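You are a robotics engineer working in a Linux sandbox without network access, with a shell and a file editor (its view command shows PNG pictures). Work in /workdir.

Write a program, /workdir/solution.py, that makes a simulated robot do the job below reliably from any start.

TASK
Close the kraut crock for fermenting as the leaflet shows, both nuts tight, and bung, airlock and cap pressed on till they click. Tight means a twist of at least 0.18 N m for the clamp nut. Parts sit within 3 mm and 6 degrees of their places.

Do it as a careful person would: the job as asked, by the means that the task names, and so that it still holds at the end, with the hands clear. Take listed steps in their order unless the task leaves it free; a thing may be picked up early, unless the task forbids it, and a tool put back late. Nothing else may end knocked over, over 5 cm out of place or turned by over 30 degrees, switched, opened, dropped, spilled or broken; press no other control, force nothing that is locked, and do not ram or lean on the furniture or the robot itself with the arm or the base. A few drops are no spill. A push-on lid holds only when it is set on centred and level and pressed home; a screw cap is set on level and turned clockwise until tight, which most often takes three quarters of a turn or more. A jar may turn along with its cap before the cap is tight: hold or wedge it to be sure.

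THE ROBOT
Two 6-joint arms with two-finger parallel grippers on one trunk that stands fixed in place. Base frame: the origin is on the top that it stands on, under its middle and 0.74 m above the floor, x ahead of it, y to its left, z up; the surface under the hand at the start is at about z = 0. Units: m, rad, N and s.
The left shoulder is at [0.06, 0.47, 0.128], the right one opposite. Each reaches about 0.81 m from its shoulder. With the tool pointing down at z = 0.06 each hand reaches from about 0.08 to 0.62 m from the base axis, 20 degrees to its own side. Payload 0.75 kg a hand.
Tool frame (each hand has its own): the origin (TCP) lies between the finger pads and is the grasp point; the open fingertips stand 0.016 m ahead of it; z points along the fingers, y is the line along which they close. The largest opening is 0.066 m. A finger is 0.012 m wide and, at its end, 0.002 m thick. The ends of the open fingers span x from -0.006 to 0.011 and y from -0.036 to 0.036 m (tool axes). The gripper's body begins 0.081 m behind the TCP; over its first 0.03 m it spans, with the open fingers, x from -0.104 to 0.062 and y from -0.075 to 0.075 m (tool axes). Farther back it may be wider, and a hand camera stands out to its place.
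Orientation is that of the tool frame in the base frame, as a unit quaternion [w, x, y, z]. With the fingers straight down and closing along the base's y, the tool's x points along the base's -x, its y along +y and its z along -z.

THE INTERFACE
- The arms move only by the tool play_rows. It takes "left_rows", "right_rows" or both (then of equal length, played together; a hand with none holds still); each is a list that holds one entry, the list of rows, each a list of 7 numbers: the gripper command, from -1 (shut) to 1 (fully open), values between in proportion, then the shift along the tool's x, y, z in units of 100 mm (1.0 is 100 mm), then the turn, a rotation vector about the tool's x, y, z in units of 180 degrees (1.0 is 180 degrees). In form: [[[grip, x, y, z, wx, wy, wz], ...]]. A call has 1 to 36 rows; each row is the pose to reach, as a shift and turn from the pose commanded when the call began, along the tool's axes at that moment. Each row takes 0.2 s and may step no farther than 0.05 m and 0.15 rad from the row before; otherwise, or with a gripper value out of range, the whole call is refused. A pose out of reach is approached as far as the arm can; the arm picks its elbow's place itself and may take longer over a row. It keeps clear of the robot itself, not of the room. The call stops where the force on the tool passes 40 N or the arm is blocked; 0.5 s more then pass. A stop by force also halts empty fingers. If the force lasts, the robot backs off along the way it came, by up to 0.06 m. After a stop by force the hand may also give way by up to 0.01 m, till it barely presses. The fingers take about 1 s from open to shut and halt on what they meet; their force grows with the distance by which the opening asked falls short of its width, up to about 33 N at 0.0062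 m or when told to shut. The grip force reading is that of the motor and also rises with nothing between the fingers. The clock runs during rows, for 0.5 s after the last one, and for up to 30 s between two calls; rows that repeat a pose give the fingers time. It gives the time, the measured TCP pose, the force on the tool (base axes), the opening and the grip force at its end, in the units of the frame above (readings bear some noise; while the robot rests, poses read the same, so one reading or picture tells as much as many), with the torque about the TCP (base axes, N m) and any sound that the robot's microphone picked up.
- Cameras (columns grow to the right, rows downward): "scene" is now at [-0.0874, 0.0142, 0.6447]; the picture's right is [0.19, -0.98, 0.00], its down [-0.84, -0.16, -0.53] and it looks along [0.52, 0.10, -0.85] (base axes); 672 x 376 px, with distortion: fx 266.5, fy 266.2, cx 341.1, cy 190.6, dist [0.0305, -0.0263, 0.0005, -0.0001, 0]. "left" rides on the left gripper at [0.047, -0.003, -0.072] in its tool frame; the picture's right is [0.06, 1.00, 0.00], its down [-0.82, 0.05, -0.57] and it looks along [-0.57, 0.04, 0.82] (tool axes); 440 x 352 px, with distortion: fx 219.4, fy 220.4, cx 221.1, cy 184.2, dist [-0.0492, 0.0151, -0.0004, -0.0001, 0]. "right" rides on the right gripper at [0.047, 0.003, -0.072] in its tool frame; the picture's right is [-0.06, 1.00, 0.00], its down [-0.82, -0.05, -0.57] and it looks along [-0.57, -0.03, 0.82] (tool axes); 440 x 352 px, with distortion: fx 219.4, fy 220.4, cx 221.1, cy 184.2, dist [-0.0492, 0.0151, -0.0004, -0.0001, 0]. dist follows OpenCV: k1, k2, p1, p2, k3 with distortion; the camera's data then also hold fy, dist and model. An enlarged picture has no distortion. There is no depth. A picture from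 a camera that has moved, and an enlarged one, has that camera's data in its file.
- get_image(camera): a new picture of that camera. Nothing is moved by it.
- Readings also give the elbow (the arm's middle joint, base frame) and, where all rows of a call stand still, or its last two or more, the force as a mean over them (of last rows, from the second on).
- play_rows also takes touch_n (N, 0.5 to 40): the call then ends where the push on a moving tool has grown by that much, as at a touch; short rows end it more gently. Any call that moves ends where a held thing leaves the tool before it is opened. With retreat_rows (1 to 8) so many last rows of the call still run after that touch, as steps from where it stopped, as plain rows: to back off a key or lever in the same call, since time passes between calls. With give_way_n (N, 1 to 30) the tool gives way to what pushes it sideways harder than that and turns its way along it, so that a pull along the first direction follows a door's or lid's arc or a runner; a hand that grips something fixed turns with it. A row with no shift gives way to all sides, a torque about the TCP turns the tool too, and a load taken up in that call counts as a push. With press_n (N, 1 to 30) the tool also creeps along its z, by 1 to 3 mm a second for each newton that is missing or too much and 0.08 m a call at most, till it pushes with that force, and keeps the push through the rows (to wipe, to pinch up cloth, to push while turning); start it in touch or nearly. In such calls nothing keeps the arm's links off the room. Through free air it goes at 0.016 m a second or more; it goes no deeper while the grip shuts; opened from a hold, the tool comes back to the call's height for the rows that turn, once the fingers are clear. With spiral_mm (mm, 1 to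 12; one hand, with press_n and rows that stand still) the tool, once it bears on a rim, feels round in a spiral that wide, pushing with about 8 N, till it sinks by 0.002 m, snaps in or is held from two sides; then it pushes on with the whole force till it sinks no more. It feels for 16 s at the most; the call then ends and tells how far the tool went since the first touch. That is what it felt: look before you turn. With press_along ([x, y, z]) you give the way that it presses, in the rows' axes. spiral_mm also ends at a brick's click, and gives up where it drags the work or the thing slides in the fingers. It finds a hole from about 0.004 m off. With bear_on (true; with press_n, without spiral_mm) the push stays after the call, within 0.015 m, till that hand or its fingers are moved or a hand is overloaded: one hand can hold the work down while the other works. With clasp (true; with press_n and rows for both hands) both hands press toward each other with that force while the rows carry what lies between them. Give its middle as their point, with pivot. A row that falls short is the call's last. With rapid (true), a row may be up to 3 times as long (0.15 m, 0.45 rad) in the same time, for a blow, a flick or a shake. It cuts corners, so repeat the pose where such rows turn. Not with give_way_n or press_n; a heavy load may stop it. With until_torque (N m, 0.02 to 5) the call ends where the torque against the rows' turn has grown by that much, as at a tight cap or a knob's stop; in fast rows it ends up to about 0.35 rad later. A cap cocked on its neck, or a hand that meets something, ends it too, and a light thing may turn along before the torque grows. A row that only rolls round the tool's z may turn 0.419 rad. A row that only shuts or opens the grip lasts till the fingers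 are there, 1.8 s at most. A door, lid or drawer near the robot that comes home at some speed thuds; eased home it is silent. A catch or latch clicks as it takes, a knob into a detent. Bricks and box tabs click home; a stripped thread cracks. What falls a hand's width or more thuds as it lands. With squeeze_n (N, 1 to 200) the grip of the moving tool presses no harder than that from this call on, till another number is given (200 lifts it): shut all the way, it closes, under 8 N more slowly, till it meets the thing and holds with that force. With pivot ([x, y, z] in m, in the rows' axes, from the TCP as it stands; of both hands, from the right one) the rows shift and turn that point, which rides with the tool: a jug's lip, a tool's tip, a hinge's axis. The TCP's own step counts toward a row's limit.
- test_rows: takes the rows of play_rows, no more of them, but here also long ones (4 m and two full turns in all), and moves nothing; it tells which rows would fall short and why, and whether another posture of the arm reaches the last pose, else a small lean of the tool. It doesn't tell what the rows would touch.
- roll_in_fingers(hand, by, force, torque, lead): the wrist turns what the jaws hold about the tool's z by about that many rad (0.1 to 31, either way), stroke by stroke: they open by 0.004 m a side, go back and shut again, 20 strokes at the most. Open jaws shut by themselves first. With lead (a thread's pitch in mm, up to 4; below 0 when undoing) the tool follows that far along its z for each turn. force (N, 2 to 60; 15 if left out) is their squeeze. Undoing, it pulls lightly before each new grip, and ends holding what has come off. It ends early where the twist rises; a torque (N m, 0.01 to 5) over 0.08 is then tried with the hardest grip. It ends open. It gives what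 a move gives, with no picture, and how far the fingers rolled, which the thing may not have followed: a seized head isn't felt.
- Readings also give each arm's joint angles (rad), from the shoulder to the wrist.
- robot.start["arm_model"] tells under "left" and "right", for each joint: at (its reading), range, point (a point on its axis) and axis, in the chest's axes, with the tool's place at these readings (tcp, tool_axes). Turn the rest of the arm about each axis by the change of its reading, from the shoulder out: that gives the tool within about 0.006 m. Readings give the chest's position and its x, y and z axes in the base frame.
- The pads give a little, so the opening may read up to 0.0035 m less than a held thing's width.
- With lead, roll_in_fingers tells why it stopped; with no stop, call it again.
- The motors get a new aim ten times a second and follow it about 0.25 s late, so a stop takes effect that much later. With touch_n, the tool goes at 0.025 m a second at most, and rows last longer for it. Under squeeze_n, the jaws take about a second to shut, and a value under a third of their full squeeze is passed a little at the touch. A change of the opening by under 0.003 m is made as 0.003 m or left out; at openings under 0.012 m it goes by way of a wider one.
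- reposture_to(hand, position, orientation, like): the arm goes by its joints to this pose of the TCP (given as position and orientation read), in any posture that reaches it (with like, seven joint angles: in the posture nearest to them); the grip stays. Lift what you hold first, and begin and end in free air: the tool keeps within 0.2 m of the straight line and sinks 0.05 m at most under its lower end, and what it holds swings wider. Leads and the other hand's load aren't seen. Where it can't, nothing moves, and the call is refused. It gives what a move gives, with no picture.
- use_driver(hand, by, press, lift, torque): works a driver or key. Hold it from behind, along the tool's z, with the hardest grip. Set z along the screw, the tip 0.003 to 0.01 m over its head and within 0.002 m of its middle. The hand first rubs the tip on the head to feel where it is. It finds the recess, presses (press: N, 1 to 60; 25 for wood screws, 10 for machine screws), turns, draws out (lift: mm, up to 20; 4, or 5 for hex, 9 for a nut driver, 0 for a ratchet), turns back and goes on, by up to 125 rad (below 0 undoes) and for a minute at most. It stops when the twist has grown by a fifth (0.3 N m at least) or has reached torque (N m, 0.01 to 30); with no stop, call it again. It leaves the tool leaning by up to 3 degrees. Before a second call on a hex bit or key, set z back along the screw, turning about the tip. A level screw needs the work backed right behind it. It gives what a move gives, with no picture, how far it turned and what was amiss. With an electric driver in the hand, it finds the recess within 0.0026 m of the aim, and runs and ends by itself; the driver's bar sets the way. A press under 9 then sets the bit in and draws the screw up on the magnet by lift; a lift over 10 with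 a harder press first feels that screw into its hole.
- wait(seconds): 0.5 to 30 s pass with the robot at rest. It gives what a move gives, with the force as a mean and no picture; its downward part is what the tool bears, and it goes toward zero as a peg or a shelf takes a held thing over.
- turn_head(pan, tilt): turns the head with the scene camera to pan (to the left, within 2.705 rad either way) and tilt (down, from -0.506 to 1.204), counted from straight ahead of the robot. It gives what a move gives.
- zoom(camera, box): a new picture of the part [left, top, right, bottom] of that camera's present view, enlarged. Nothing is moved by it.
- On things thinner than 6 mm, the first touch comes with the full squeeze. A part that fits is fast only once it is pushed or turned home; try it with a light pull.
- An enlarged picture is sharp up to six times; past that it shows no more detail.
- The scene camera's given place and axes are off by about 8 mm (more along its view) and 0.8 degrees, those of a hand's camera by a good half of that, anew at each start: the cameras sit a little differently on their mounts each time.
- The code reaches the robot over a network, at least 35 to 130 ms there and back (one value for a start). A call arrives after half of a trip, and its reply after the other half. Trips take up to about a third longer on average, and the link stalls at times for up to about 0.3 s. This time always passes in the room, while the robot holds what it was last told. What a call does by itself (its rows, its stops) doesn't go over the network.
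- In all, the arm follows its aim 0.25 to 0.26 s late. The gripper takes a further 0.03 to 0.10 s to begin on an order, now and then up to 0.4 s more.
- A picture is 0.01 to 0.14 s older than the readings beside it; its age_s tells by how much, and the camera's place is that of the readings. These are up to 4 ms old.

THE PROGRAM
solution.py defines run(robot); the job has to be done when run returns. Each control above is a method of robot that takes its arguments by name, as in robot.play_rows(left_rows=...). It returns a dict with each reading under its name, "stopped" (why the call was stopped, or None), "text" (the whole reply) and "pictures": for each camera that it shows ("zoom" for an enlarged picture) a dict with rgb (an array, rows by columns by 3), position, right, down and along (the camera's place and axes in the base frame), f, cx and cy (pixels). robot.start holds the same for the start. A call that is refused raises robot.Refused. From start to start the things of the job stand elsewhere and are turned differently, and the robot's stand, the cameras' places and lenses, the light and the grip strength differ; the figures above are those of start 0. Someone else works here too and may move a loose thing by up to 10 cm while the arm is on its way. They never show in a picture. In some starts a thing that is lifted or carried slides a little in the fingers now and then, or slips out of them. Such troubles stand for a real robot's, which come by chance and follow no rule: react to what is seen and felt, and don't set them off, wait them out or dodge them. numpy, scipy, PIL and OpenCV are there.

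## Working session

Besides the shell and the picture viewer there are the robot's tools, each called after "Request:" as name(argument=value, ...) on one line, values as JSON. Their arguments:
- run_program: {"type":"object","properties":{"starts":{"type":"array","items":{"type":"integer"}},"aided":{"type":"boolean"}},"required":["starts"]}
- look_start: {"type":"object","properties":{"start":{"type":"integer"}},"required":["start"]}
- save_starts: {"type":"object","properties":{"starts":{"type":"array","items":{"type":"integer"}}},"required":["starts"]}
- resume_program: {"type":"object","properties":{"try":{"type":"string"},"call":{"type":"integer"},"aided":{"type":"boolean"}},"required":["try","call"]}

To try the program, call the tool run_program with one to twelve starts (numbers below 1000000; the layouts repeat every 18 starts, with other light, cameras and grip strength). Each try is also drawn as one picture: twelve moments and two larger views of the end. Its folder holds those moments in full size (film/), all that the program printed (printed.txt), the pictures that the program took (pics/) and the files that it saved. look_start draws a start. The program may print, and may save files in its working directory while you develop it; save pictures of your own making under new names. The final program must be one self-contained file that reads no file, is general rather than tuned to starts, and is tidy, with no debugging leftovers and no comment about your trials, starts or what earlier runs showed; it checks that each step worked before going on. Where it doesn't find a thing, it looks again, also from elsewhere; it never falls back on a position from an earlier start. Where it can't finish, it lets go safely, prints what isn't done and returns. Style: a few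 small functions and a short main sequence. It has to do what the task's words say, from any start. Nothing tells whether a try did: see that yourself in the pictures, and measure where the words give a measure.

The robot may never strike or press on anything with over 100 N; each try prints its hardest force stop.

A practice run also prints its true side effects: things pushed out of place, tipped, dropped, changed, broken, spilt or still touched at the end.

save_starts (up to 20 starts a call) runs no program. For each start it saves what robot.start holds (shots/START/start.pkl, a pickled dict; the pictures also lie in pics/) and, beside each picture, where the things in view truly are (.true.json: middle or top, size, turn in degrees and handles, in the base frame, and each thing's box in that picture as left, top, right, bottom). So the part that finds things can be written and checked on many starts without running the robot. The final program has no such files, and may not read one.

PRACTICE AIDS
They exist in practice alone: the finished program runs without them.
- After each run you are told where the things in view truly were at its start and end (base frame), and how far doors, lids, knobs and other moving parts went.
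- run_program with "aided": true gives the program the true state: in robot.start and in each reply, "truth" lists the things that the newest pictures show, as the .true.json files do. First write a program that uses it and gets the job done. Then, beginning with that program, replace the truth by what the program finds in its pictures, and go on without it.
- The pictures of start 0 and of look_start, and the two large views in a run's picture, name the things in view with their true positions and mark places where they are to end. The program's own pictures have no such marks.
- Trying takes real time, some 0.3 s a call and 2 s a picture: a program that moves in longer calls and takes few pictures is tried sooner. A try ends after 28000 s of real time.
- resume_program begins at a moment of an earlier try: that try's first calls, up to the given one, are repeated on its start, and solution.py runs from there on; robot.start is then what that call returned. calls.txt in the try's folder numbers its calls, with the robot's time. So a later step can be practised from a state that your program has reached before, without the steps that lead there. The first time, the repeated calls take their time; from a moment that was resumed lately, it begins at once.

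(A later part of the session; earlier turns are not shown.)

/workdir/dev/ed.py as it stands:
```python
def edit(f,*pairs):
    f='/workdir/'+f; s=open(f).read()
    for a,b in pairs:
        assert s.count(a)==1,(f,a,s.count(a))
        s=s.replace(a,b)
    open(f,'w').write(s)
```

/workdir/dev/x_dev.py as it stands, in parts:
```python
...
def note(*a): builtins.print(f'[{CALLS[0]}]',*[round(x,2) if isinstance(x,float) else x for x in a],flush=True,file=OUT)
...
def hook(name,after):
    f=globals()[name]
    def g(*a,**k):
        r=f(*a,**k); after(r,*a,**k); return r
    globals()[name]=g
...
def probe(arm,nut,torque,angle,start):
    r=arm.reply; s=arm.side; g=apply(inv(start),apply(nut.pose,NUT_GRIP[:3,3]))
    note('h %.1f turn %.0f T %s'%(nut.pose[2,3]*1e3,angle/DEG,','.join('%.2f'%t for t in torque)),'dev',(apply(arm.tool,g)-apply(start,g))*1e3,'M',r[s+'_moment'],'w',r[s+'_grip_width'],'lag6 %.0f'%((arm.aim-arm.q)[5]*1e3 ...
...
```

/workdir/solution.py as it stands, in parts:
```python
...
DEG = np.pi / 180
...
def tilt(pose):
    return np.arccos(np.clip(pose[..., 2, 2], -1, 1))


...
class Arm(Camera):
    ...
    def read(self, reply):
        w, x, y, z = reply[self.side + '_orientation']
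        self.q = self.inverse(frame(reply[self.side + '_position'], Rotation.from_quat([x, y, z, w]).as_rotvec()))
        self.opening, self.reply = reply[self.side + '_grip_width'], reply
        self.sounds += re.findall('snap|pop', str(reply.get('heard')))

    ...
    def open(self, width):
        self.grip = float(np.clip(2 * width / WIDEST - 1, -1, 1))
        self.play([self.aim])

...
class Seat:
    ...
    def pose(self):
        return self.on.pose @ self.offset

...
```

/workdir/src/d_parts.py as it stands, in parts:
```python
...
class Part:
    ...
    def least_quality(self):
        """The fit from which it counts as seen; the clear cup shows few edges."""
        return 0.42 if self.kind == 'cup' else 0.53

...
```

```bash
cd /workdir && cat src/h_fitting.py src/i_nuts.py src/z_main.py
```

```text
# ---------------------------------------------------------------- fitting parts

HOME = (2.6, 2.5, 5)


@dataclass
class Seat:
    """A place on another part. What goes there may touch from entry mm above it, and is let go drop mm above it.

    It has gone in if it lies no more than leeway (mm) aside and short, and sits right if its misfit is within the limits.
    """
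    on: Part
    offset: np.ndarray
    entry: float
    drop: float = 0
    limits: tuple = (2.6, 2.5, 4.5)
    leeway: tuple = (2.5, 3)

    @property
    def pose(self):
        return self.on.pose @ self.offset

    def target(self, bench, part):
        poses = twins(part.kind, self.pose @ up(self.drop * MM))
        return Target(poses, (self.entry - self.drop + 14) * MM, bench.head.viewpoint[:3, 3])


def swayed(picture, part, pose, pads):
    """The pose, of those turned a little about the finger pads, that fits a picture best.

    The seal droops from the pads; the cup swings between them.
    """
    turns = itertools.product(np.arange(-12, 13, 1.5), (0, -3, 3, -6, 6))
    poses = [pads @ frame(turn=np.multiply((a, b, 0) if part.kind == 'seal' else (b / 2, a, 0), DEG)) @ inv(pads) @ pose
             for a, b in turns]
    return poses[search(picture, [[(part.shape, pose)] for pose in poses], 4)[0]]


def sight(bench, arm, part, seat):
    """Fits a part and the crock to close-ups from the hand and the head at once, and trims the arm to agree.

    Gives the poses of the part and of its seat.
    """
    held, parts = part is arm.load, bench.assembly(but=part)
    middle = apply(arm.tool @ part.in_hand if held else part.pose, part.shape.middle)
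    top = apply(bench.crock.pose, np.array([0, 0, 0.13]))
    part.sunk = part.kind == 'stone' and middle[2] < 0.115
    near = arm.masked(arm.close_up(middle, max(part.shape.radius, 0.06)))
    far = bench.head.close_up((middle + top) / 2, 0.09)
    far.hide_behind(fingers(FINGERS, arm.tool, arm.opening) + [(HAND, arm.tool)], 8)

    def shift(picture, bodies):
        return measure(picture, [bodies], frame(top), 0.008, spread([8, 8, 0.1], [0.01, 0.01, 2]))[0][0] @ inv(bodies[0][1])

    if held:
        measure_load(arm, near.with_hidden([p.body for p in parts]))
    pose = arm.tool @ part.in_hand if held else part.pose
    bench.move_crock(bench.crock_motion(far.with_hidden([(part.shape, pose)]), parts, 0.008, 15)[0])
    pose = pose if held else part.pose
    if part.kind == 'lid':
        view = shift(near, [(part.shape, pose)]) @ inv(shift(far, [(part.shape, pose)]))
    else:
        view = shift(near.with_hidden([(part.shape, pose)]), [p.body for p in parts])
    if not held:
        pose = measure_one(near, part.shape, [view @ pose], 0.008 if part.sunk else 0.005, spread([3, 3, 1], 2))[0]
    basis = arm.tool @ frame(PAD) if held else frame(middle)
    if held and part.kind in ('seal', 'cup'):
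        pose = view @ swayed(far.with_hidden([p.body for p in parts]), part, inv(view) @ pose, inv(view) @ basis)

    def poses(x):
        """The view from the hand, the part in that view, and the poses of the crock's parts."""
        return [nudge_about(top, x[0]) @ view, basis @ nudge(x[1]) @ inv(basis) @ pose,
                *[nudge_about(top, x[2]) @ nudge_about(p.middle, y) @ p.pose for p, y in zip(parts, x[3:])]]

    def scene(x):
        view, pose, *others = poses(x.reshape(-1, 6))
        bodies = [(p.shape, pose) for p, pose in zip([part] + parts, [inv(view) @ pose] + others)]
        return [[(shape, view @ pose) for shape, pose in bodies], bodies]

    play = {'crock': spread(0.005, 0.004), 'grid': spread([1, 1, 0.5], 0.4), 'stone': spread([1, 1, 0.5], [0.4, 0.4, 1])}
    sway = 0.3 if part.kind in ('bung', 'bell') else [2, 3, 3]
    sigma = [spread([2, 2, 0.7], [0.4, 0.4, 1]), spread([2, 0.5, 1], sway) if held else spread(3, 3),
             spread([2, 2, 0.01], [0.01, 0.01, 1]), *[play.get(p.kind, spread(0.5, 0.4)) for p in parts]]
    result = fit([near, far], scene, np.ravel(sigma), (5, 3, 2, 2))
    own = np.arange(len(result.matched)) % (len(parts) + 1) == 0
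    if result.quality(~own) < 0.4:
        raise Trouble('the crock is not where it was')
    if result.quality(own) < (0.1 if held else 0.25):
        raise Trouble(f'the {part.kind} is not seen at the crock')
    view, pose, *others = poses(result.x.reshape(-1, 6))
    if held:
        part.in_hand = inv(arm.tool) @ pose
    arm.trim = inv(view) @ arm.trim
    bench.move_crock(others[0] @ inv(bench.crock.pose))
    return inv(view) @ pose, others[parts.index(seat.on)] @ seat.offset


def sits(bench, arm, part, seat, limits):
    """Looks at a part that has been let go, and tells whether its misfit is within limits."""
    arm.open(max(HANDLES[part.kind].opening, CLEAR_VIEW) * MM)
    part.pose, part.fitted = seat.pose, False
    try:
        part.pose, seated = sight(bench, arm, part, seat)
    except Trouble:
        part.forget()
        raise
    part.fitted = all(np.less(misfit(part, part.pose, seated), limits))
    if part.fitted:
        part.stand_at(np.r_[part.middle[:2], apply(seated, part.shape.middle)[2]])
    return part.fitted


def sits_already(bench, part, seat):
    """If the part lies about its seat, looks at it from above."""
    if part.jammed or not all(np.less(misfit(part, part.pose, seat.pose), (6, 10, 12))):
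        return False
    planner, target = Planner(bench, part), seat.target(bench, part)
    side, twin, grasp = cheapest(planner.costs(target), f'look at the {part.kind}')
    arm = bench.arms[side]
    approach(bench, arm, up(max(target.hover, 0.035)) @ target.poses[twin] @ planner.grasps[grasp], CLEAR_VIEW)
    return sits(bench, arm, part, seat, seat.limits)


def hover(bench, arm, seat, twin, height, within, clearance=3):
    """Brings the held part by sight to a clearance from which lowering centres it at a height (mm) over its seat."""
    part = arm.load
    for _ in range(3):
        pose, seated = sight(bench, arm, part, seat)
        goal = arm.swung(up(height * MM) @ seated @ twin @ inv(part.in_hand), clearance * MM)
        aside = norm((goal @ part.in_hand - pose)[:2, 3])
        if misfit(part, part.in_hand, part.planned)[2] > 20 or arm.slack(arm.joints_for(goal)) < -0.16:
            raise Trouble(f'the {part.kind} has shifted too far in the fingers')
        arm.settle(goal, within, part.in_hand[:3, 3])
        if aside < 4 * within * MM:
            break
    return seated @ twin


def height_over(arm, seated):
    return (inv(seated) @ arm.tool @ arm.load.in_hand)[2, 3]


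def enter(bench, part, seat):
    """Takes a part a little way into its seat. Gives the arm, the part's turn on the seat and its seated pose."""
    target, depth = seat.target(bench, part), max(seat.drop, seat.entry - 6)
    arm, part.at_crock = fetch(bench, part, target), True
    twin = twins(part.kind, np.eye(4))[carry(bench, arm, target)]
    for _ in range(4):
        hover(bench, arm, seat, twin, seat.entry + 5, 2.5)
        seated = hover(bench, arm, seat, twin, seat.entry, 0.4)
        arm.lower(height_over(arm, seated) - depth * MM)
        pose, seated = sight(bench, arm, part, seat)
        if all(np.less(misfit(part, pose, seated @ up(depth * MM)), (*seat.leeway, 5))):
            return arm, twin, seated @ twin
        arm.line(up(0.012) @ arm.tool)
    raise Trouble(f'the {part.kind} does not go in')


def set_in(bench, part, seat):
    """Sets a part on its seat, unless it sits there. The cup, which would topple, is pushed home before it is let go."""
    if sits_already(bench, part, seat):
        return
    arm, twin, seated = enter(bench, part, seat)
    if part.kind == 'cup':
        press_home(bench, arm, seated @ inv(part.in_hand), part.in_hand[:3, 3])
    else:
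        let_down(bench, arm, seat, twin, seated)
    let_go(arm)
    if not sits(bench, arm, part, seat, seat.limits):
        raise Trouble(f'the {part.kind} does not sit right')


def let_down(bench, arm, seat, twin, seated):
    """Lowers the held part the rest of the way. The lid's holes run on the studs; other parts are lined up anew."""
    part = arm.load
    loose = part.kind in ('grid', 'stone')
    if loose or part.kind == 'lid':
        arm.line(up(0.011 * loose) @ seated @ inv(part.in_hand), step=0.004, free=loose)
    for _ in range(4):
        if loose:
            seated = hover(bench, arm, seat, twin, 1, 0.5, 6)
        arm.lower(height_over(arm, seated) - seat.drop * MM)
        if not loose or misfit(part, *sight(bench, arm, part, seat))[0] < 1.2:
            return


def press_home(bench, arm, goal, point):
    """Presses ever harder until there is a click. If that is the last sound, all that lies beneath is home too."""
    with contextlib.suppress(Trouble):
        for force in (0, 6, 12, 18, 26):
            arm.press(goal, force, point)
            if force >= 12 and bench.clicked():
                break
    if bench.sounds[-1:] == ['snap']:
        del bench.sounds[:-1]
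    arm.relax()


def press_top(bench, part, seat, opening):
    """Presses on a part's top with the fingertips, opened by some mm."""
    leans = np.arange(-40, 41, 5) * DEG
    tips = np.c_[3.2 - 5 * np.tanh(np.sin(leans) / 0.05), leans * 0, leans * 0 + 16] * MM
    tools = up(2 * part.shape.middle[2]) @ ROUND[:, None] @ spin('y', np.pi - leans) @ frame(-tips)
    target, terrain = Target(seat.pose[None], 0.02, bench.head.viewpoint[:3, 3]), Terrain(bench.bodies([part]))
    costs = np.array([target.costs(arm, seat.pose @ tools, terrain, Handle((), opening, opening)) for arm in bench.arms])
    side, turn, lean = cheapest(costs, f'press on the {part.kind}')
    arm, tool, tip = bench.arms[side], tools[turn, lean], tips[lean]
    approach(bench, arm, up(0.03) @ seat.pose @ tool, CLEAR_VIEW)
    if sits(bench, arm, part, seat, seat.limits):
        arm.open(opening * MM)
        arm.line(up(0.016) @ seat.pose @ tool)
        arm.settle(up(0.012) @ seat.pose @ tool, 0.8, tip)
        press_home(bench, arm, seat.pose @ tool, tip)
        arm.line(up(0.035) @ seat.pose @ tool)
    if not sits(bench, arm, part, seat, HOME if bench.clicked() else seat.limits):
        raise Trouble(f'the {part.kind} does not sit right')


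def press_on(bench, part, seat, opening):
    """Sets a part on its seat and presses it on till it clicks."""
    set_in(bench, part, seat)
    for _ in range(3):
        if not bench.clicked():
            press_top(bench, part, seat, opening)
    if not bench.clicked():
        part.fitted, part.jammed = False, True
        raise Trouble(f'the {part.kind} did not click')
    bench.sounds.clear()


# ---------------------------------------------------------------- the nuts

TURN = 2 * np.pi
FREE_TURNS, ALL_TURNS = 5.9, 6.35
TIGHT, WRIST_DRAG = 0.18, 0.05
NUT_GRIP = up(0.0105)


def reach_nut(bench, nut, seat, wanted):
    """Takes a hand over the nut. Gives it and the tool poses (nut's frame) of its best clockwise stroke, up to a length."""
    nut.pose = seat.pose @ up(nut.pose[2, 3] - seat.pose[2, 3])
    terrain, leans = Terrain(bench.bodies([nut])), np.arange(-45, 46, 5) * DEG
    pads = PAD * np.where(leans[:, None] == 0, (0, 1, 1), 1)
    tools = ROUND[::-1, None] @ NUT_GRIP @ spin('y', np.pi - leans) @ frame(-pads)
    costs = np.array([reach_costs(arm, nut.pose @ tools, terrain, HANDLES['nut'], 0.02) for arm in bench.arms])
    windows = (np.arange(36)[:, None] + np.arange(wanted // 10 + 1)) % 36
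    extra = np.minimum(costs - 3 * leans ** 2, 9)[:, windows]
    lengths = (extra < max(1.2, extra[:, :, :4].max(2).min() + 0.3)).cumprod(2).sum(2)
    if extra[:, :, :4].max(2).min() > 8:
        raise Trouble('no room to turn the nut')
    merits = (lengths - 1) * np.exp(-abs(leans) / 0.35 - 0.3 * extra[:, :, :4].mean(2))
    side, first, lean = np.unravel_index(merits.argmax(), merits.shape)
    arm, stroke = bench.arms[side], tools[windows[first, :lengths[side, first, lean]], lean]
    note('stroke', arm.side, len(stroke), 180 - tilt(stroke[0]) / DEG)
    approach(bench, arm, up(0.02) @ nut.pose @ stroke[0], HANDLES['nut'].opening)
    return arm, stroke


def upright(tool):
    return tilt(tool) > np.pi - 0.06


def sweep(arm, axis, angle, rise=0.0, **options):
    """Turns the hand about an upright axis; an upright hand only rolls. Gives the torque that the wrist then feels."""
    shares = np.linspace(0, 1, int(abs(angle) / 0.17) + 2)
    path = arm.joints_for(axis @ up(shares * rise) @ spin('z', shares * angle) @ inv(axis) @ arm.tool)
    if upright(arm.tool):
        path = arm.q + np.outer(shares, -angle * np.eye(6)[5])
    done = arm.follow(arm.between([*path, path[-1], path[-1]], 1.1), free=False, **options)
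    return -arm.forward(arm.q)[:3, 2] @ arm.reply[arm.side + '_moment'] if done else np.inf


def find_nut(bench, arm, nut, seat):
    """Measures how high the nut stands over its seat at the foot of the stud (mm)."""
    pose, seated = sight(bench, arm, nut, seat)
    aside, above, turned = misfit(nut, pose, seated)
    if aside > 2.5 or turned > 10:
        if above > -1.5 and nut.pose[2, 3] > seated[2, 3] - 1.5 * MM:
            nut.pose, nut.fitted, nut.turns = pose, False, 0
            raise Trouble('the nut is not on its stud')
        above = (nut.pose[2, 3] - seated[2, 3]) / MM
    nut.pose = seated @ up(above * MM)
    return (nut.pose[2, 3] - LID_TOP) / MM


def turn_nut(arm, nut, stroke, angles, **options):
    """Grips the nut, turns it clockwise by one angle after another, and lets go. Gives the torques felt."""
    start = nut.pose @ stroke[0]
    arm.settle(start, 0.6, (inv(stroke[0]) @ NUT_GRIP)[:3, 3])
    arm.close(200)
    if not holds(arm, nut):
        raise Trouble('missed the nut')
    torques = [sweep(arm, nut.pose, -angle, -angle / TURN * MM, **options) for angle in angles]
    turn = inv(nut.pose) @ arm.tool @ inv(start) @ nut.pose
    angle = (0.3 - np.arctan2(turn[1, 0], turn[0, 0])) % TURN - 0.3
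    probe(arm, nut, torques, angle, start)
    nut.turns += max(angle, 0.1) / TURN
    arm.relax()
    arm.open(HANDLES['nut'].opening * MM)
    arm.line(up(0.004 if upright(start) else 0.01) @ arm.tool)
    if np.isinf(torques).any():
        arm.anchor(arm.aim)
    sweep(arm, nut.pose, angle)
    return torques


def run_down(bench, nut, seat):
    """Sets a nut on its stud and turns it down until it is just clear of the lid, which so stays level."""
    if not nut.fitted:
        set_in(bench, nut, seat)
    arm, stroke = reach_nut(bench, nut, seat, 310)
    for _ in range(90):
        left = max(FREE_TURNS - nut.turns, find_nut(bench, arm, nut, seat) - 2.2)
        if left < 0.03 or nut.turns > 10:
            break
        turn_nut(arm, nut, stroke, [min(left * TURN, (len(stroke) - 1) * 10 * DEG)], until_torque=0.3)
    arm.line(up(0.02) @ arm.tool)
    if left > 0.5:
        nut.turns = 3
        raise Trouble('the nut does not go down')


def tighten(bench, nut, seat):
    """Gives a nut short twists, more than its thread can take, until it has held out against three of them."""
    arm, stroke = reach_nut(bench, nut, seat, 30)
    held_out = 0
    for _ in range(30):
        find_nut(bench, arm, nut, seat)
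        held_out += np.mean(turn_nut(arm, nut, stroke, [8 * DEG] * 2)) > WRIST_DRAG - TIGHT * stroke[0, 2, 2]
        if held_out >= 3 and nut.turns > ALL_TURNS:
            break
    arm.line(up(0.02) @ arm.tool)
    if held_out < 3:
        raise Trouble('the nut does not get tight')


# ---------------------------------------------------------------- the job

# Tool positions (y toward the arm's side) with yaw, lean and the lean's azimuth, from the arm's own azimuth.
LOOKOUTS = [((0.28, 0.28, 0.25), 0.0, 0.1, 0.0), ((0.22, 0.12, 0.25), -1.0, 0.15, -0.8),
            ((0.38, 0.12, 0.25), 1.1, 0.3, 0.3), ((0.47, 0.03, 0.27), 0.0, 0.65, 0.0),
            ((0.30, 0.10, 0.24), 2.4, 0.45, 1.2), ((0.36, 0.16, 0.22), -2.3, 0.45, -1.3)]
FAR_LOOKOUTS = [((0.48, 0.30, 0.22), 1.2, 0.1, 0.0), ((0.45, 0.16, 0.25), 0.0, 0.3, 0.0)]
TRIES = 12


def lookouts(arm, places=LOOKOUTS):
    for position, yaw, lean, toward in places:
        position = np.multiply(position, (1, arm.sign, 1))
        azimuth = np.arctan2(*(position - arm.shoulder)[1::-1])
        yield arm.joints_for(pointing(position, azimuth - arm.sign * yaw, lean, azimuth - arm.sign * toward))


def parking(arm):
    return arm.inverse(pointing(arm.shoulder + (0.24, 0, 0.12)))


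def get_ready(robot):
    """Finds the things from the head, and calibrates both arms against them."""
    sounds = []
    arms = [Arm(robot, side, sounds) for side in ('left', 'right')]
    for arm in arms:
        arm.play([parking(arm)])
        arm.anchor(arm.aim)
        arm.calibrate_mount()
    bench = Bench(Head(robot), arms)
    bench.take_stock()
    for arm in arms:
        for q in lookouts(arm):
            arm.play([q, q])
            arm.calibrate_joints(arm.overview()[0], [part.body for part in bench.known(bench.named('leaflet'))])
            if len(arm.sightings) > 2:
                bench.spot(arm, bench.parts)
        arm.play([parking(arm)])
    return bench


def look_about(bench, part):
    """Searches the table for a part with the hands' cameras."""
    for arm in bench.arms:
        for q in lookouts(arm, LOOKOUTS + FAR_LOOKOUTS):
            if part.pose is None:
                with contextlib.suppress(Trouble):
                    travel(bench, arm, q)
                bench.spot(arm, [part])
        park(bench, [arm])
    if part.pose is None:
        part.not_at = ()
        raise Trouble(f'the {part.kind} is not to be found')


def survey(bench, part, seat):
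    """With the hands empty and out of the way, looks the table over, and searches for the part if need be."""
    clear_hands(bench)
    if bench.crock.pose is None:
        look_about(bench, bench.crock)
    bench.follow_crock()
    bench.refresh()
    if part.pose is None and part.at_crock:
        bench.find_on_crock(part, seat.pose)
    if part.pose is None:
        look_about(bench, part)


def attempt(bench, step, *details):
    """Carries a step out, starting afresh after trouble."""
    for arm in bench.arms:
        arm.failures.clear()
    for _ in range(TRIES):
        try:
            return step(bench, *details)
        except Exception as trouble:
            print(f'trying again: {trouble}')
            for arm in bench.arms:
                arm.troubled = abs(arm.q - parking(arm)).max() > 0.1
                arm.failures += [arm.tool] * int(arm.troubled)
    raise Trouble('too many tries')


def fit_part(bench, how, part, seat, *details):
    survey(bench, part, seat)
    how(bench, part, seat, *details)


def leaflet_steps(bench):
    """The steps in the leaflet's order: name, how it is done, part, seat and further details."""
    crock, grid, stone, other_stone, seal, lid, nut, other_nut, bung, cup, bell, cap = bench.named(
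        'crock', 'grid', 'stone', 'seal', 'lid', 'nut', 'bung', 'cup', 'bell', 'cap')
    half, other_half = (Seat(crock, up(0.0784) @ spin('z', turn), 42, 0.5, (2.4, 2.5, 5)) for turn in (0, np.pi))
    stud, other_stud = (Seat(crock, frame((x * MM, 0, 0.1405)), 8.2, 0, (2, 2, 8)) for x in (STUD, -STUD))
    proud = (2.6, 7, 8)
    return [('set the grid in', set_in, grid, Seat(crock, up(0.0746), 45.5)),
            ('set the first stone in', set_in, stone, half),
            ('set the second stone in', set_in, other_stone, other_half),
            ('check the first stone', set_in, stone, half),
            ('check the second stone', set_in, other_stone, other_half),
            ('lay the seal on', set_in, seal, Seat(crock, up(0.115), 5, 2.8, (2.2, 1.6, 1.6), (1.1, 3.7))),
            ('set the lid on', set_in, lid, Seat(crock, up(0.1233), 25.4, 0, (2.4, 1.5, 2))),
            ('run the first nut down', run_down, nut, stud),
            ('run the second nut down', run_down, other_nut, other_stud),
            ('tighten the second nut', tighten, other_nut, other_stud),
            ('tighten the first nut', tighten, nut, stud),
            ('check the second nut', tighten, other_nut, other_stud),
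            ('press the bung in', press_on, bung, Seat(lid, up(0.0145), 11, 4, (5, 7, 12)), 16),
            ('press the airlock in', press_on, cup, Seat(bung, up(0.006), 17, 0, proud), 28.5),
            ('set the bell in', set_in, bell, Seat(cup, up(0.025), 34, 26, (2.8, 2.5, 6))),
            ('press the cap on', press_on, cap, Seat(cup, up(0.052), 7, 4, proud, (2.5, 1.5)), 0)]


def run(robot):
    try:
        bench = get_ready(robot)
    except (Trouble, robot.Refused) as trouble:
        print(f'nothing is done: {trouble}')
        return
    steps = leaflet_steps(bench)
    with contextlib.suppress(Trouble):
        while steps:
            attempt(bench, fit_part, *steps[0][1:])
            steps.pop(0)
    with contextlib.suppress(Trouble):
        attempt(bench, clear_hands)
    print('not done: ' + ', '.join(step[0] for step in steps) if steps else 'the crock is closed')
```

```bash
cd /workdir && cat dev/x_dev.py dev/x_t.py dev/sum.sh dev/n.sh build.py; ls runs | tail -20; ls start0/pics
```

```text
import pickle,time,os,traceback,builtins
LOG=[]; CALLS=[0]; MOVES=[]; OUT=open('notes.txt','w')
np.set_printoptions(suppress=True,precision=1,linewidth=200)
T0=time.time()
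def note(*a): builtins.print(f'[{CALLS[0]}]',*[round(x,2) if isinstance(x,float) else x for x in a],flush=True,file=OUT)
def print(*a):
    import sys
    note('PRINT',*a); e=sys.exc_info()[1]
    if e is not None and not isinstance(e,Trouble): note('EXC',traceback.format_exc()[-700:])
TRUTH=[None]
class Counted:
    def __init__(s,r): s.r=r; s.start=r.start; s.Refused=r.Refused
    def __getattr__(s,n):
        f=getattr(s.r,n)
        def g(**k):
            CALLS[0]+=1; r=f(**k)
            if 'truth' in r: TRUTH[0]=r['truth']
            if n=='test_rows' and 'every row is in' not in r['text']: note('TEST',r['text'][:200])
            if n not in('zoom','test_rows','get_image'):
                MOVES.append(dict(call=CALLS[0],name=n,opt={a:b for a,b in k.items() if 'rows' not in a},reply={a:b for a,b in r.items() if a!='pictures'}))
                for l in r['text'].split('\n'):
                    if any(w in l.lower() for w in('sound','click','thud','crack','heard')): note('SOUND',l[:150])
                if r.get('stopped'): note('STOP',r['stopped'][:110].replace('; the commanded pose is now the measured one',''))
            return r
        return g
def wrap(cls,name,after):
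    f=getattr(cls,name)
    def g(*a,**k):
        r=f(*a,**k); after(r,*a,**k); return r
    setattr(cls,name,g)
def hook(name,after):
    f=globals()[name]
    def g(*a,**k):
        r=f(*a,**k); after(r,*a,**k); return r
    globals()[name]=g
def _played(r,a,path,**k): MOVES[-1].update(side=a.side,aim=path[-1].copy(),q=a.q.copy(),tool=a.tool,sag=a.sag.copy(),rows=len(path),ok=r)
wrap(Arm,'play',_played)
_fit=fit; LAST=[None]; KEEP=[False]
def kind_of(shape): return ([k for k,v in SHAPES.items() if v is shape]+['stone'])[0]
def fit(pictures,scene,*a,**k):
    r=_fit(pictures,scene,*a,**k); LAST[0]=(pictures,scene(r.x),r); return r
def pack(p): return dict(jpg=cv2.imencode('.jpg',p.rgb,[cv2.IMWRITE_JPEG_QUALITY,97,cv2.IMWRITE_JPEG_SAMPLING_FACTOR,cv2.IMWRITE_JPEG_SAMPLING_FACTOR_444])[1],f=p.f,centre=p.centre,pose=p.pose,png=cv2.imencode('.png',(p.screen*2000).astype(np.uint16))[1])
def keep(tag):
    pictures,scene,r=LAST[0]; n=0
    for p,b in zip(pictures,scene):
        LOG.append(dict(call=CALLS[0],tag=tag,kinds=[kind_of(s) for s,_ in b],poses=[T for _,T in b],q=r.quality(slice(n,n+len(b))),pic=pack(p),truth=TRUTH[0])); n+=len(b)
def _measured(r,picture,scenes,basis,reach,sigma):
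    import inspect
    if 'sight' not in [f.function for f in inspect.stack(0)[1:5]]:
        LOG.append(dict(call=CALLS[0],tag='m',kinds=[kind_of(s) for s,_ in scenes[0]],poses=r[0],q=r[1],pic=pack(picture),truth=TRUTH[0]))
hook('measure',_measured)
def true_rel(bench,part,pose):
    if not TRUTH[0]: return ''
    c=[t for t in TRUTH[0] if t['name']=='kraut crock']; m=apply(pose,part.shape.middle)
    p=sorted([t for t in TRUTH[0] if t['name'].endswith(part.kind)],key=lambda t:norm(t['centre']-m))
    if not c or not p: return ''
    C=frame((*c[0]['centre'][:2],0),(0,0,c[0]['yaw']*DEG))
    if C[:2,0]@bench.crock.pose[:2,0]<0: C=C@spin('z',np.pi)
    return 'true',apply(inv(C),np.array(p[0]['centre']))*1e3,p[0]['tilt']
_sight=sight
def sight(bench,arm,part,seat):
    try: pose,seated=_sight(bench,arm,part,seat)
    except Trouble: r=LAST[0][2]; note(' sight failed',part.kind,(r.matched).round(),(r.expected).round()); raise
    finally: keep('sight'); qs=[round(float(l['q']),2) for l in LOG[-2:]]; r=LAST[0][2]; n=len(r.matched)//2; qs+=['own %.2f/%.2f'%(r.quality([0]),r.quality([n]))]
    rel=inv(bench.crock.pose)@pose
    note(' sight',part.kind,arm.side[0],*qs,apply(rel,part.shape.middle)*1e3,*true_rel(bench,part,pose),'mis',np.array(misfit(part,pose,seated)),'trim',(apply(arm.trim,pose[:3,3])-pose[:3,3])*1e3)
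    return pose,seated
def probe(arm,nut,torque,angle,start):
    r=arm.reply; s=arm.side; g=apply(inv(start),apply(nut.pose,NUT_GRIP[:3,3]))
    note('h %.1f turn %.0f T %s'%(nut.pose[2,3]*1e3,angle/DEG,','.join('%.2f'%t for t in torque)),'dev',(apply(arm.tool,g)-apply(start,g))*1e3,'M',r[s+'_moment'],'w',r[s+'_grip_width'],'lag6 %.0f'%((arm.aim-arm.q)[5]*1e3),truth(arm,'nut',nut.middle) if AIDED[0] else '')
def _pressed(r,a,goal,force,point): note('  press',force,(apply(a.tool,point)-apply(goal,point))*1e3,'Fz',a.reply[a.side+'_force'][2])
wrap(Arm,'press',_pressed)
hook('pick',lambda r,bench,part,move:note('picked',part.kind,move.arm.side,'cost %.1f lean %.0f'%(move.cost,180-tilt(move.arm.tool)/DEG),'w %.1f'%(move.arm.opening*1e3),twist(move.grasp@part.in_hand)/spread(1,1)))
def save(bench,start,tag):
    st=dict(start={k:v for k,v in start.items()},calls=CALLS[0],parts=[p.__dict__ for p in bench.parts],head=(bench.head.correction,bench.head.lens.pose,bench.head.lens.f,bench.head.lens.centre,bench.head.lens.size),
        arms=[{k:(bench.parts.index(v) if k=='load' and v else v) for k,v in a.__dict__.items() if k not in('robot','lens','reply')} for a in bench.arms])
    pickle.dump(st,open(f'state_{tag}.pkl','wb')); note('== saved',tag,'%.0f s'%(time.time()-T0),'cpu %.0f'%time.process_time())
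    pickle.dump(dict(log=LOG,moves=MOVES),open('log.pkl','wb'))
def load(robot,path):
    st=pickle.load(open(path,'rb')); robot.start=st['start']; CALLS[0]=st['calls']
    so=[]; arms=[Arm(robot,s,so) for s in('left','right')]; head=Head.__new__(Head); head.robot=robot; head.lens=Picture.__new__(Picture)
    head.correction,head.lens.pose,head.lens.f,head.lens.centre,head.lens.size=st['head']
    b=Bench(head,arms)
    for p,d in zip(b.parts,st['parts']): p.__dict__.update(d); p.not_at=p.not_at if isinstance(p.not_at,tuple) else ()
    for a,d in zip(arms,st['arms']):
        a.__dict__.update({k:v for k,v in d.items() if k not in('low','high','sounds')})
        if a.load is not None: a.load=b.parts[a.load]
    return b
def dev_run(robot,job,state=None):
    robot=Counted(robot); AIDED[0]='truth' in robot.start; bench=None
    try:
        if state: bench=load(robot,state)
        else: bench=get_ready(robot); save(bench,robot.start,'ready')
        KEEP[0]=True
        job(bench,lambda tag:save(bench,robot.start,tag))
    except Exception as e:
        note('EXC',traceback.format_exc()[-900:] if not isinstance(e,Trouble) else (e,[f.name for f in traceback.extract_tb(e.__traceback__)][2:]))
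        builtins.print('EXC',repr(e)[:100])
        if bench: save(bench,robot.start,'exc')
    pickle.dump(dict(log=LOG,moves=MOVES),open('log.pkl','wb'))
def truth(arm,name,near):
    t=arm.robot.zoom(camera=arm.side,box=[0,0,440,352]).get('truth',[])
    return [([round(c*1e3) for c in x['centre']],round(x['yaw']),x['tilt']) for x in t if name in x['name'] and norm(np.array(x['centre'][:2])-near[:2])<.04]
AIDED=[False]
TAGS='grid stone1 stone2 chk1 chk2 seal lid run1 run2 tight2 tight1 again2 bung cup bell cap'.split()
def job(bench,save):
    for tag,step in list(zip(TAGS,leaflet_steps(bench)))[TAGS.index(FROM):TAGS.index(TO)+1]:
        attempt(bench,fit_part,*step[1:]); save(tag)
    attempt(bench,clear_hands)
FROM,TO='grid','cap'
def run(robot): dev_run(robot,job)
#!/bin/bash
# sum.sh run starts... : troubles only
r=$1; shift
for s in "$@"; do echo "=== $s"; grep -E 'PRINT|STOP|EXC|SOUND|saved|TEST' runs/${r}_start$s/notes.txt | grep -v 'torque grew' | sed -E 's/ [0-9]+ s cpu [0-9]+//; s/== saved /+/; s/stopped in row [0-9]+ //; s/\(the readings.*//; s/PRINT //; s/SOUND heard: //' | cut -c1-95 | tr '\n' ' '; echo; done
#!/bin/bash
awk -F'[][]' -v a=$2 -v b=$3 '$2>=a && $2<=b' runs/$1/notes.txt | sed -E 's/ +/ /g; s/\[ /[/g; s/ \]/]/g; s/w 0.03 //; s/ trim.*//; s/ sight//; s/stopped in row [0-9]+ //' | cut -c1-${4:-135}
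import sys,glob
src=''.join(open(f).read() for f in sorted(glob.glob('/workdir/src/[a-z]_*.py')))
open('/workdir/dev/lib.py','w').write(src)
open('/workdir/solution.py','w').write(src+''.join('\n\n'+open(f).read() for f in sys.argv[1:]))
038_start18
038_start20
038_start27
038_start28
038_start33
038_start35
038_start39
038_start40
038_start41
038_start47
038_start48
038_start67
039_start20
039_start27
039_start33
039_start35
039_start39
039_start40
039_start41
039_start67
000_left.json
000_left.png
000_right.json
000_right.png
000_scene.json
000_scene.png
```

```bash
cd /workdir && python3 - <<'E'
import sys
sys.path.insert(0,'dev'); from ed import edit
edit('src/d_parts.py',("return 0.42 if self.kind == 'cup' else 0.53","return 0.39 if self.kind == 'cup' else 0.53"))
edit('src/i_nuts.py',("    note('stroke', arm.side, len(stroke), 180 - tilt(stroke[0]) / DEG)\n",""),("    probe(arm, nut, torques, angle, start)\n",""))
edit('dev/x_dev.py',("def _pressed(r,a,goal","""hook('reach_nut',lambda r,*a:note('stroke',r[0].side,len(r[1]),180-tilt(r[1][0])/DEG))
hook('turn_nut',lambda r,arm,nut,*a,**k:note('h %.1f turns %.2f T %s'%(nut.pose[2,3]*1e3,nut.turns,','.join('%.2f'%t for t in r))))
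def _pressed(r,a,goal"""))
E
python3 build.py dev/x_dev.py dev/x_t.py && python3 -c "import ast;ast.parse(open('solution.py').read())"
```

```text
(no output)
```

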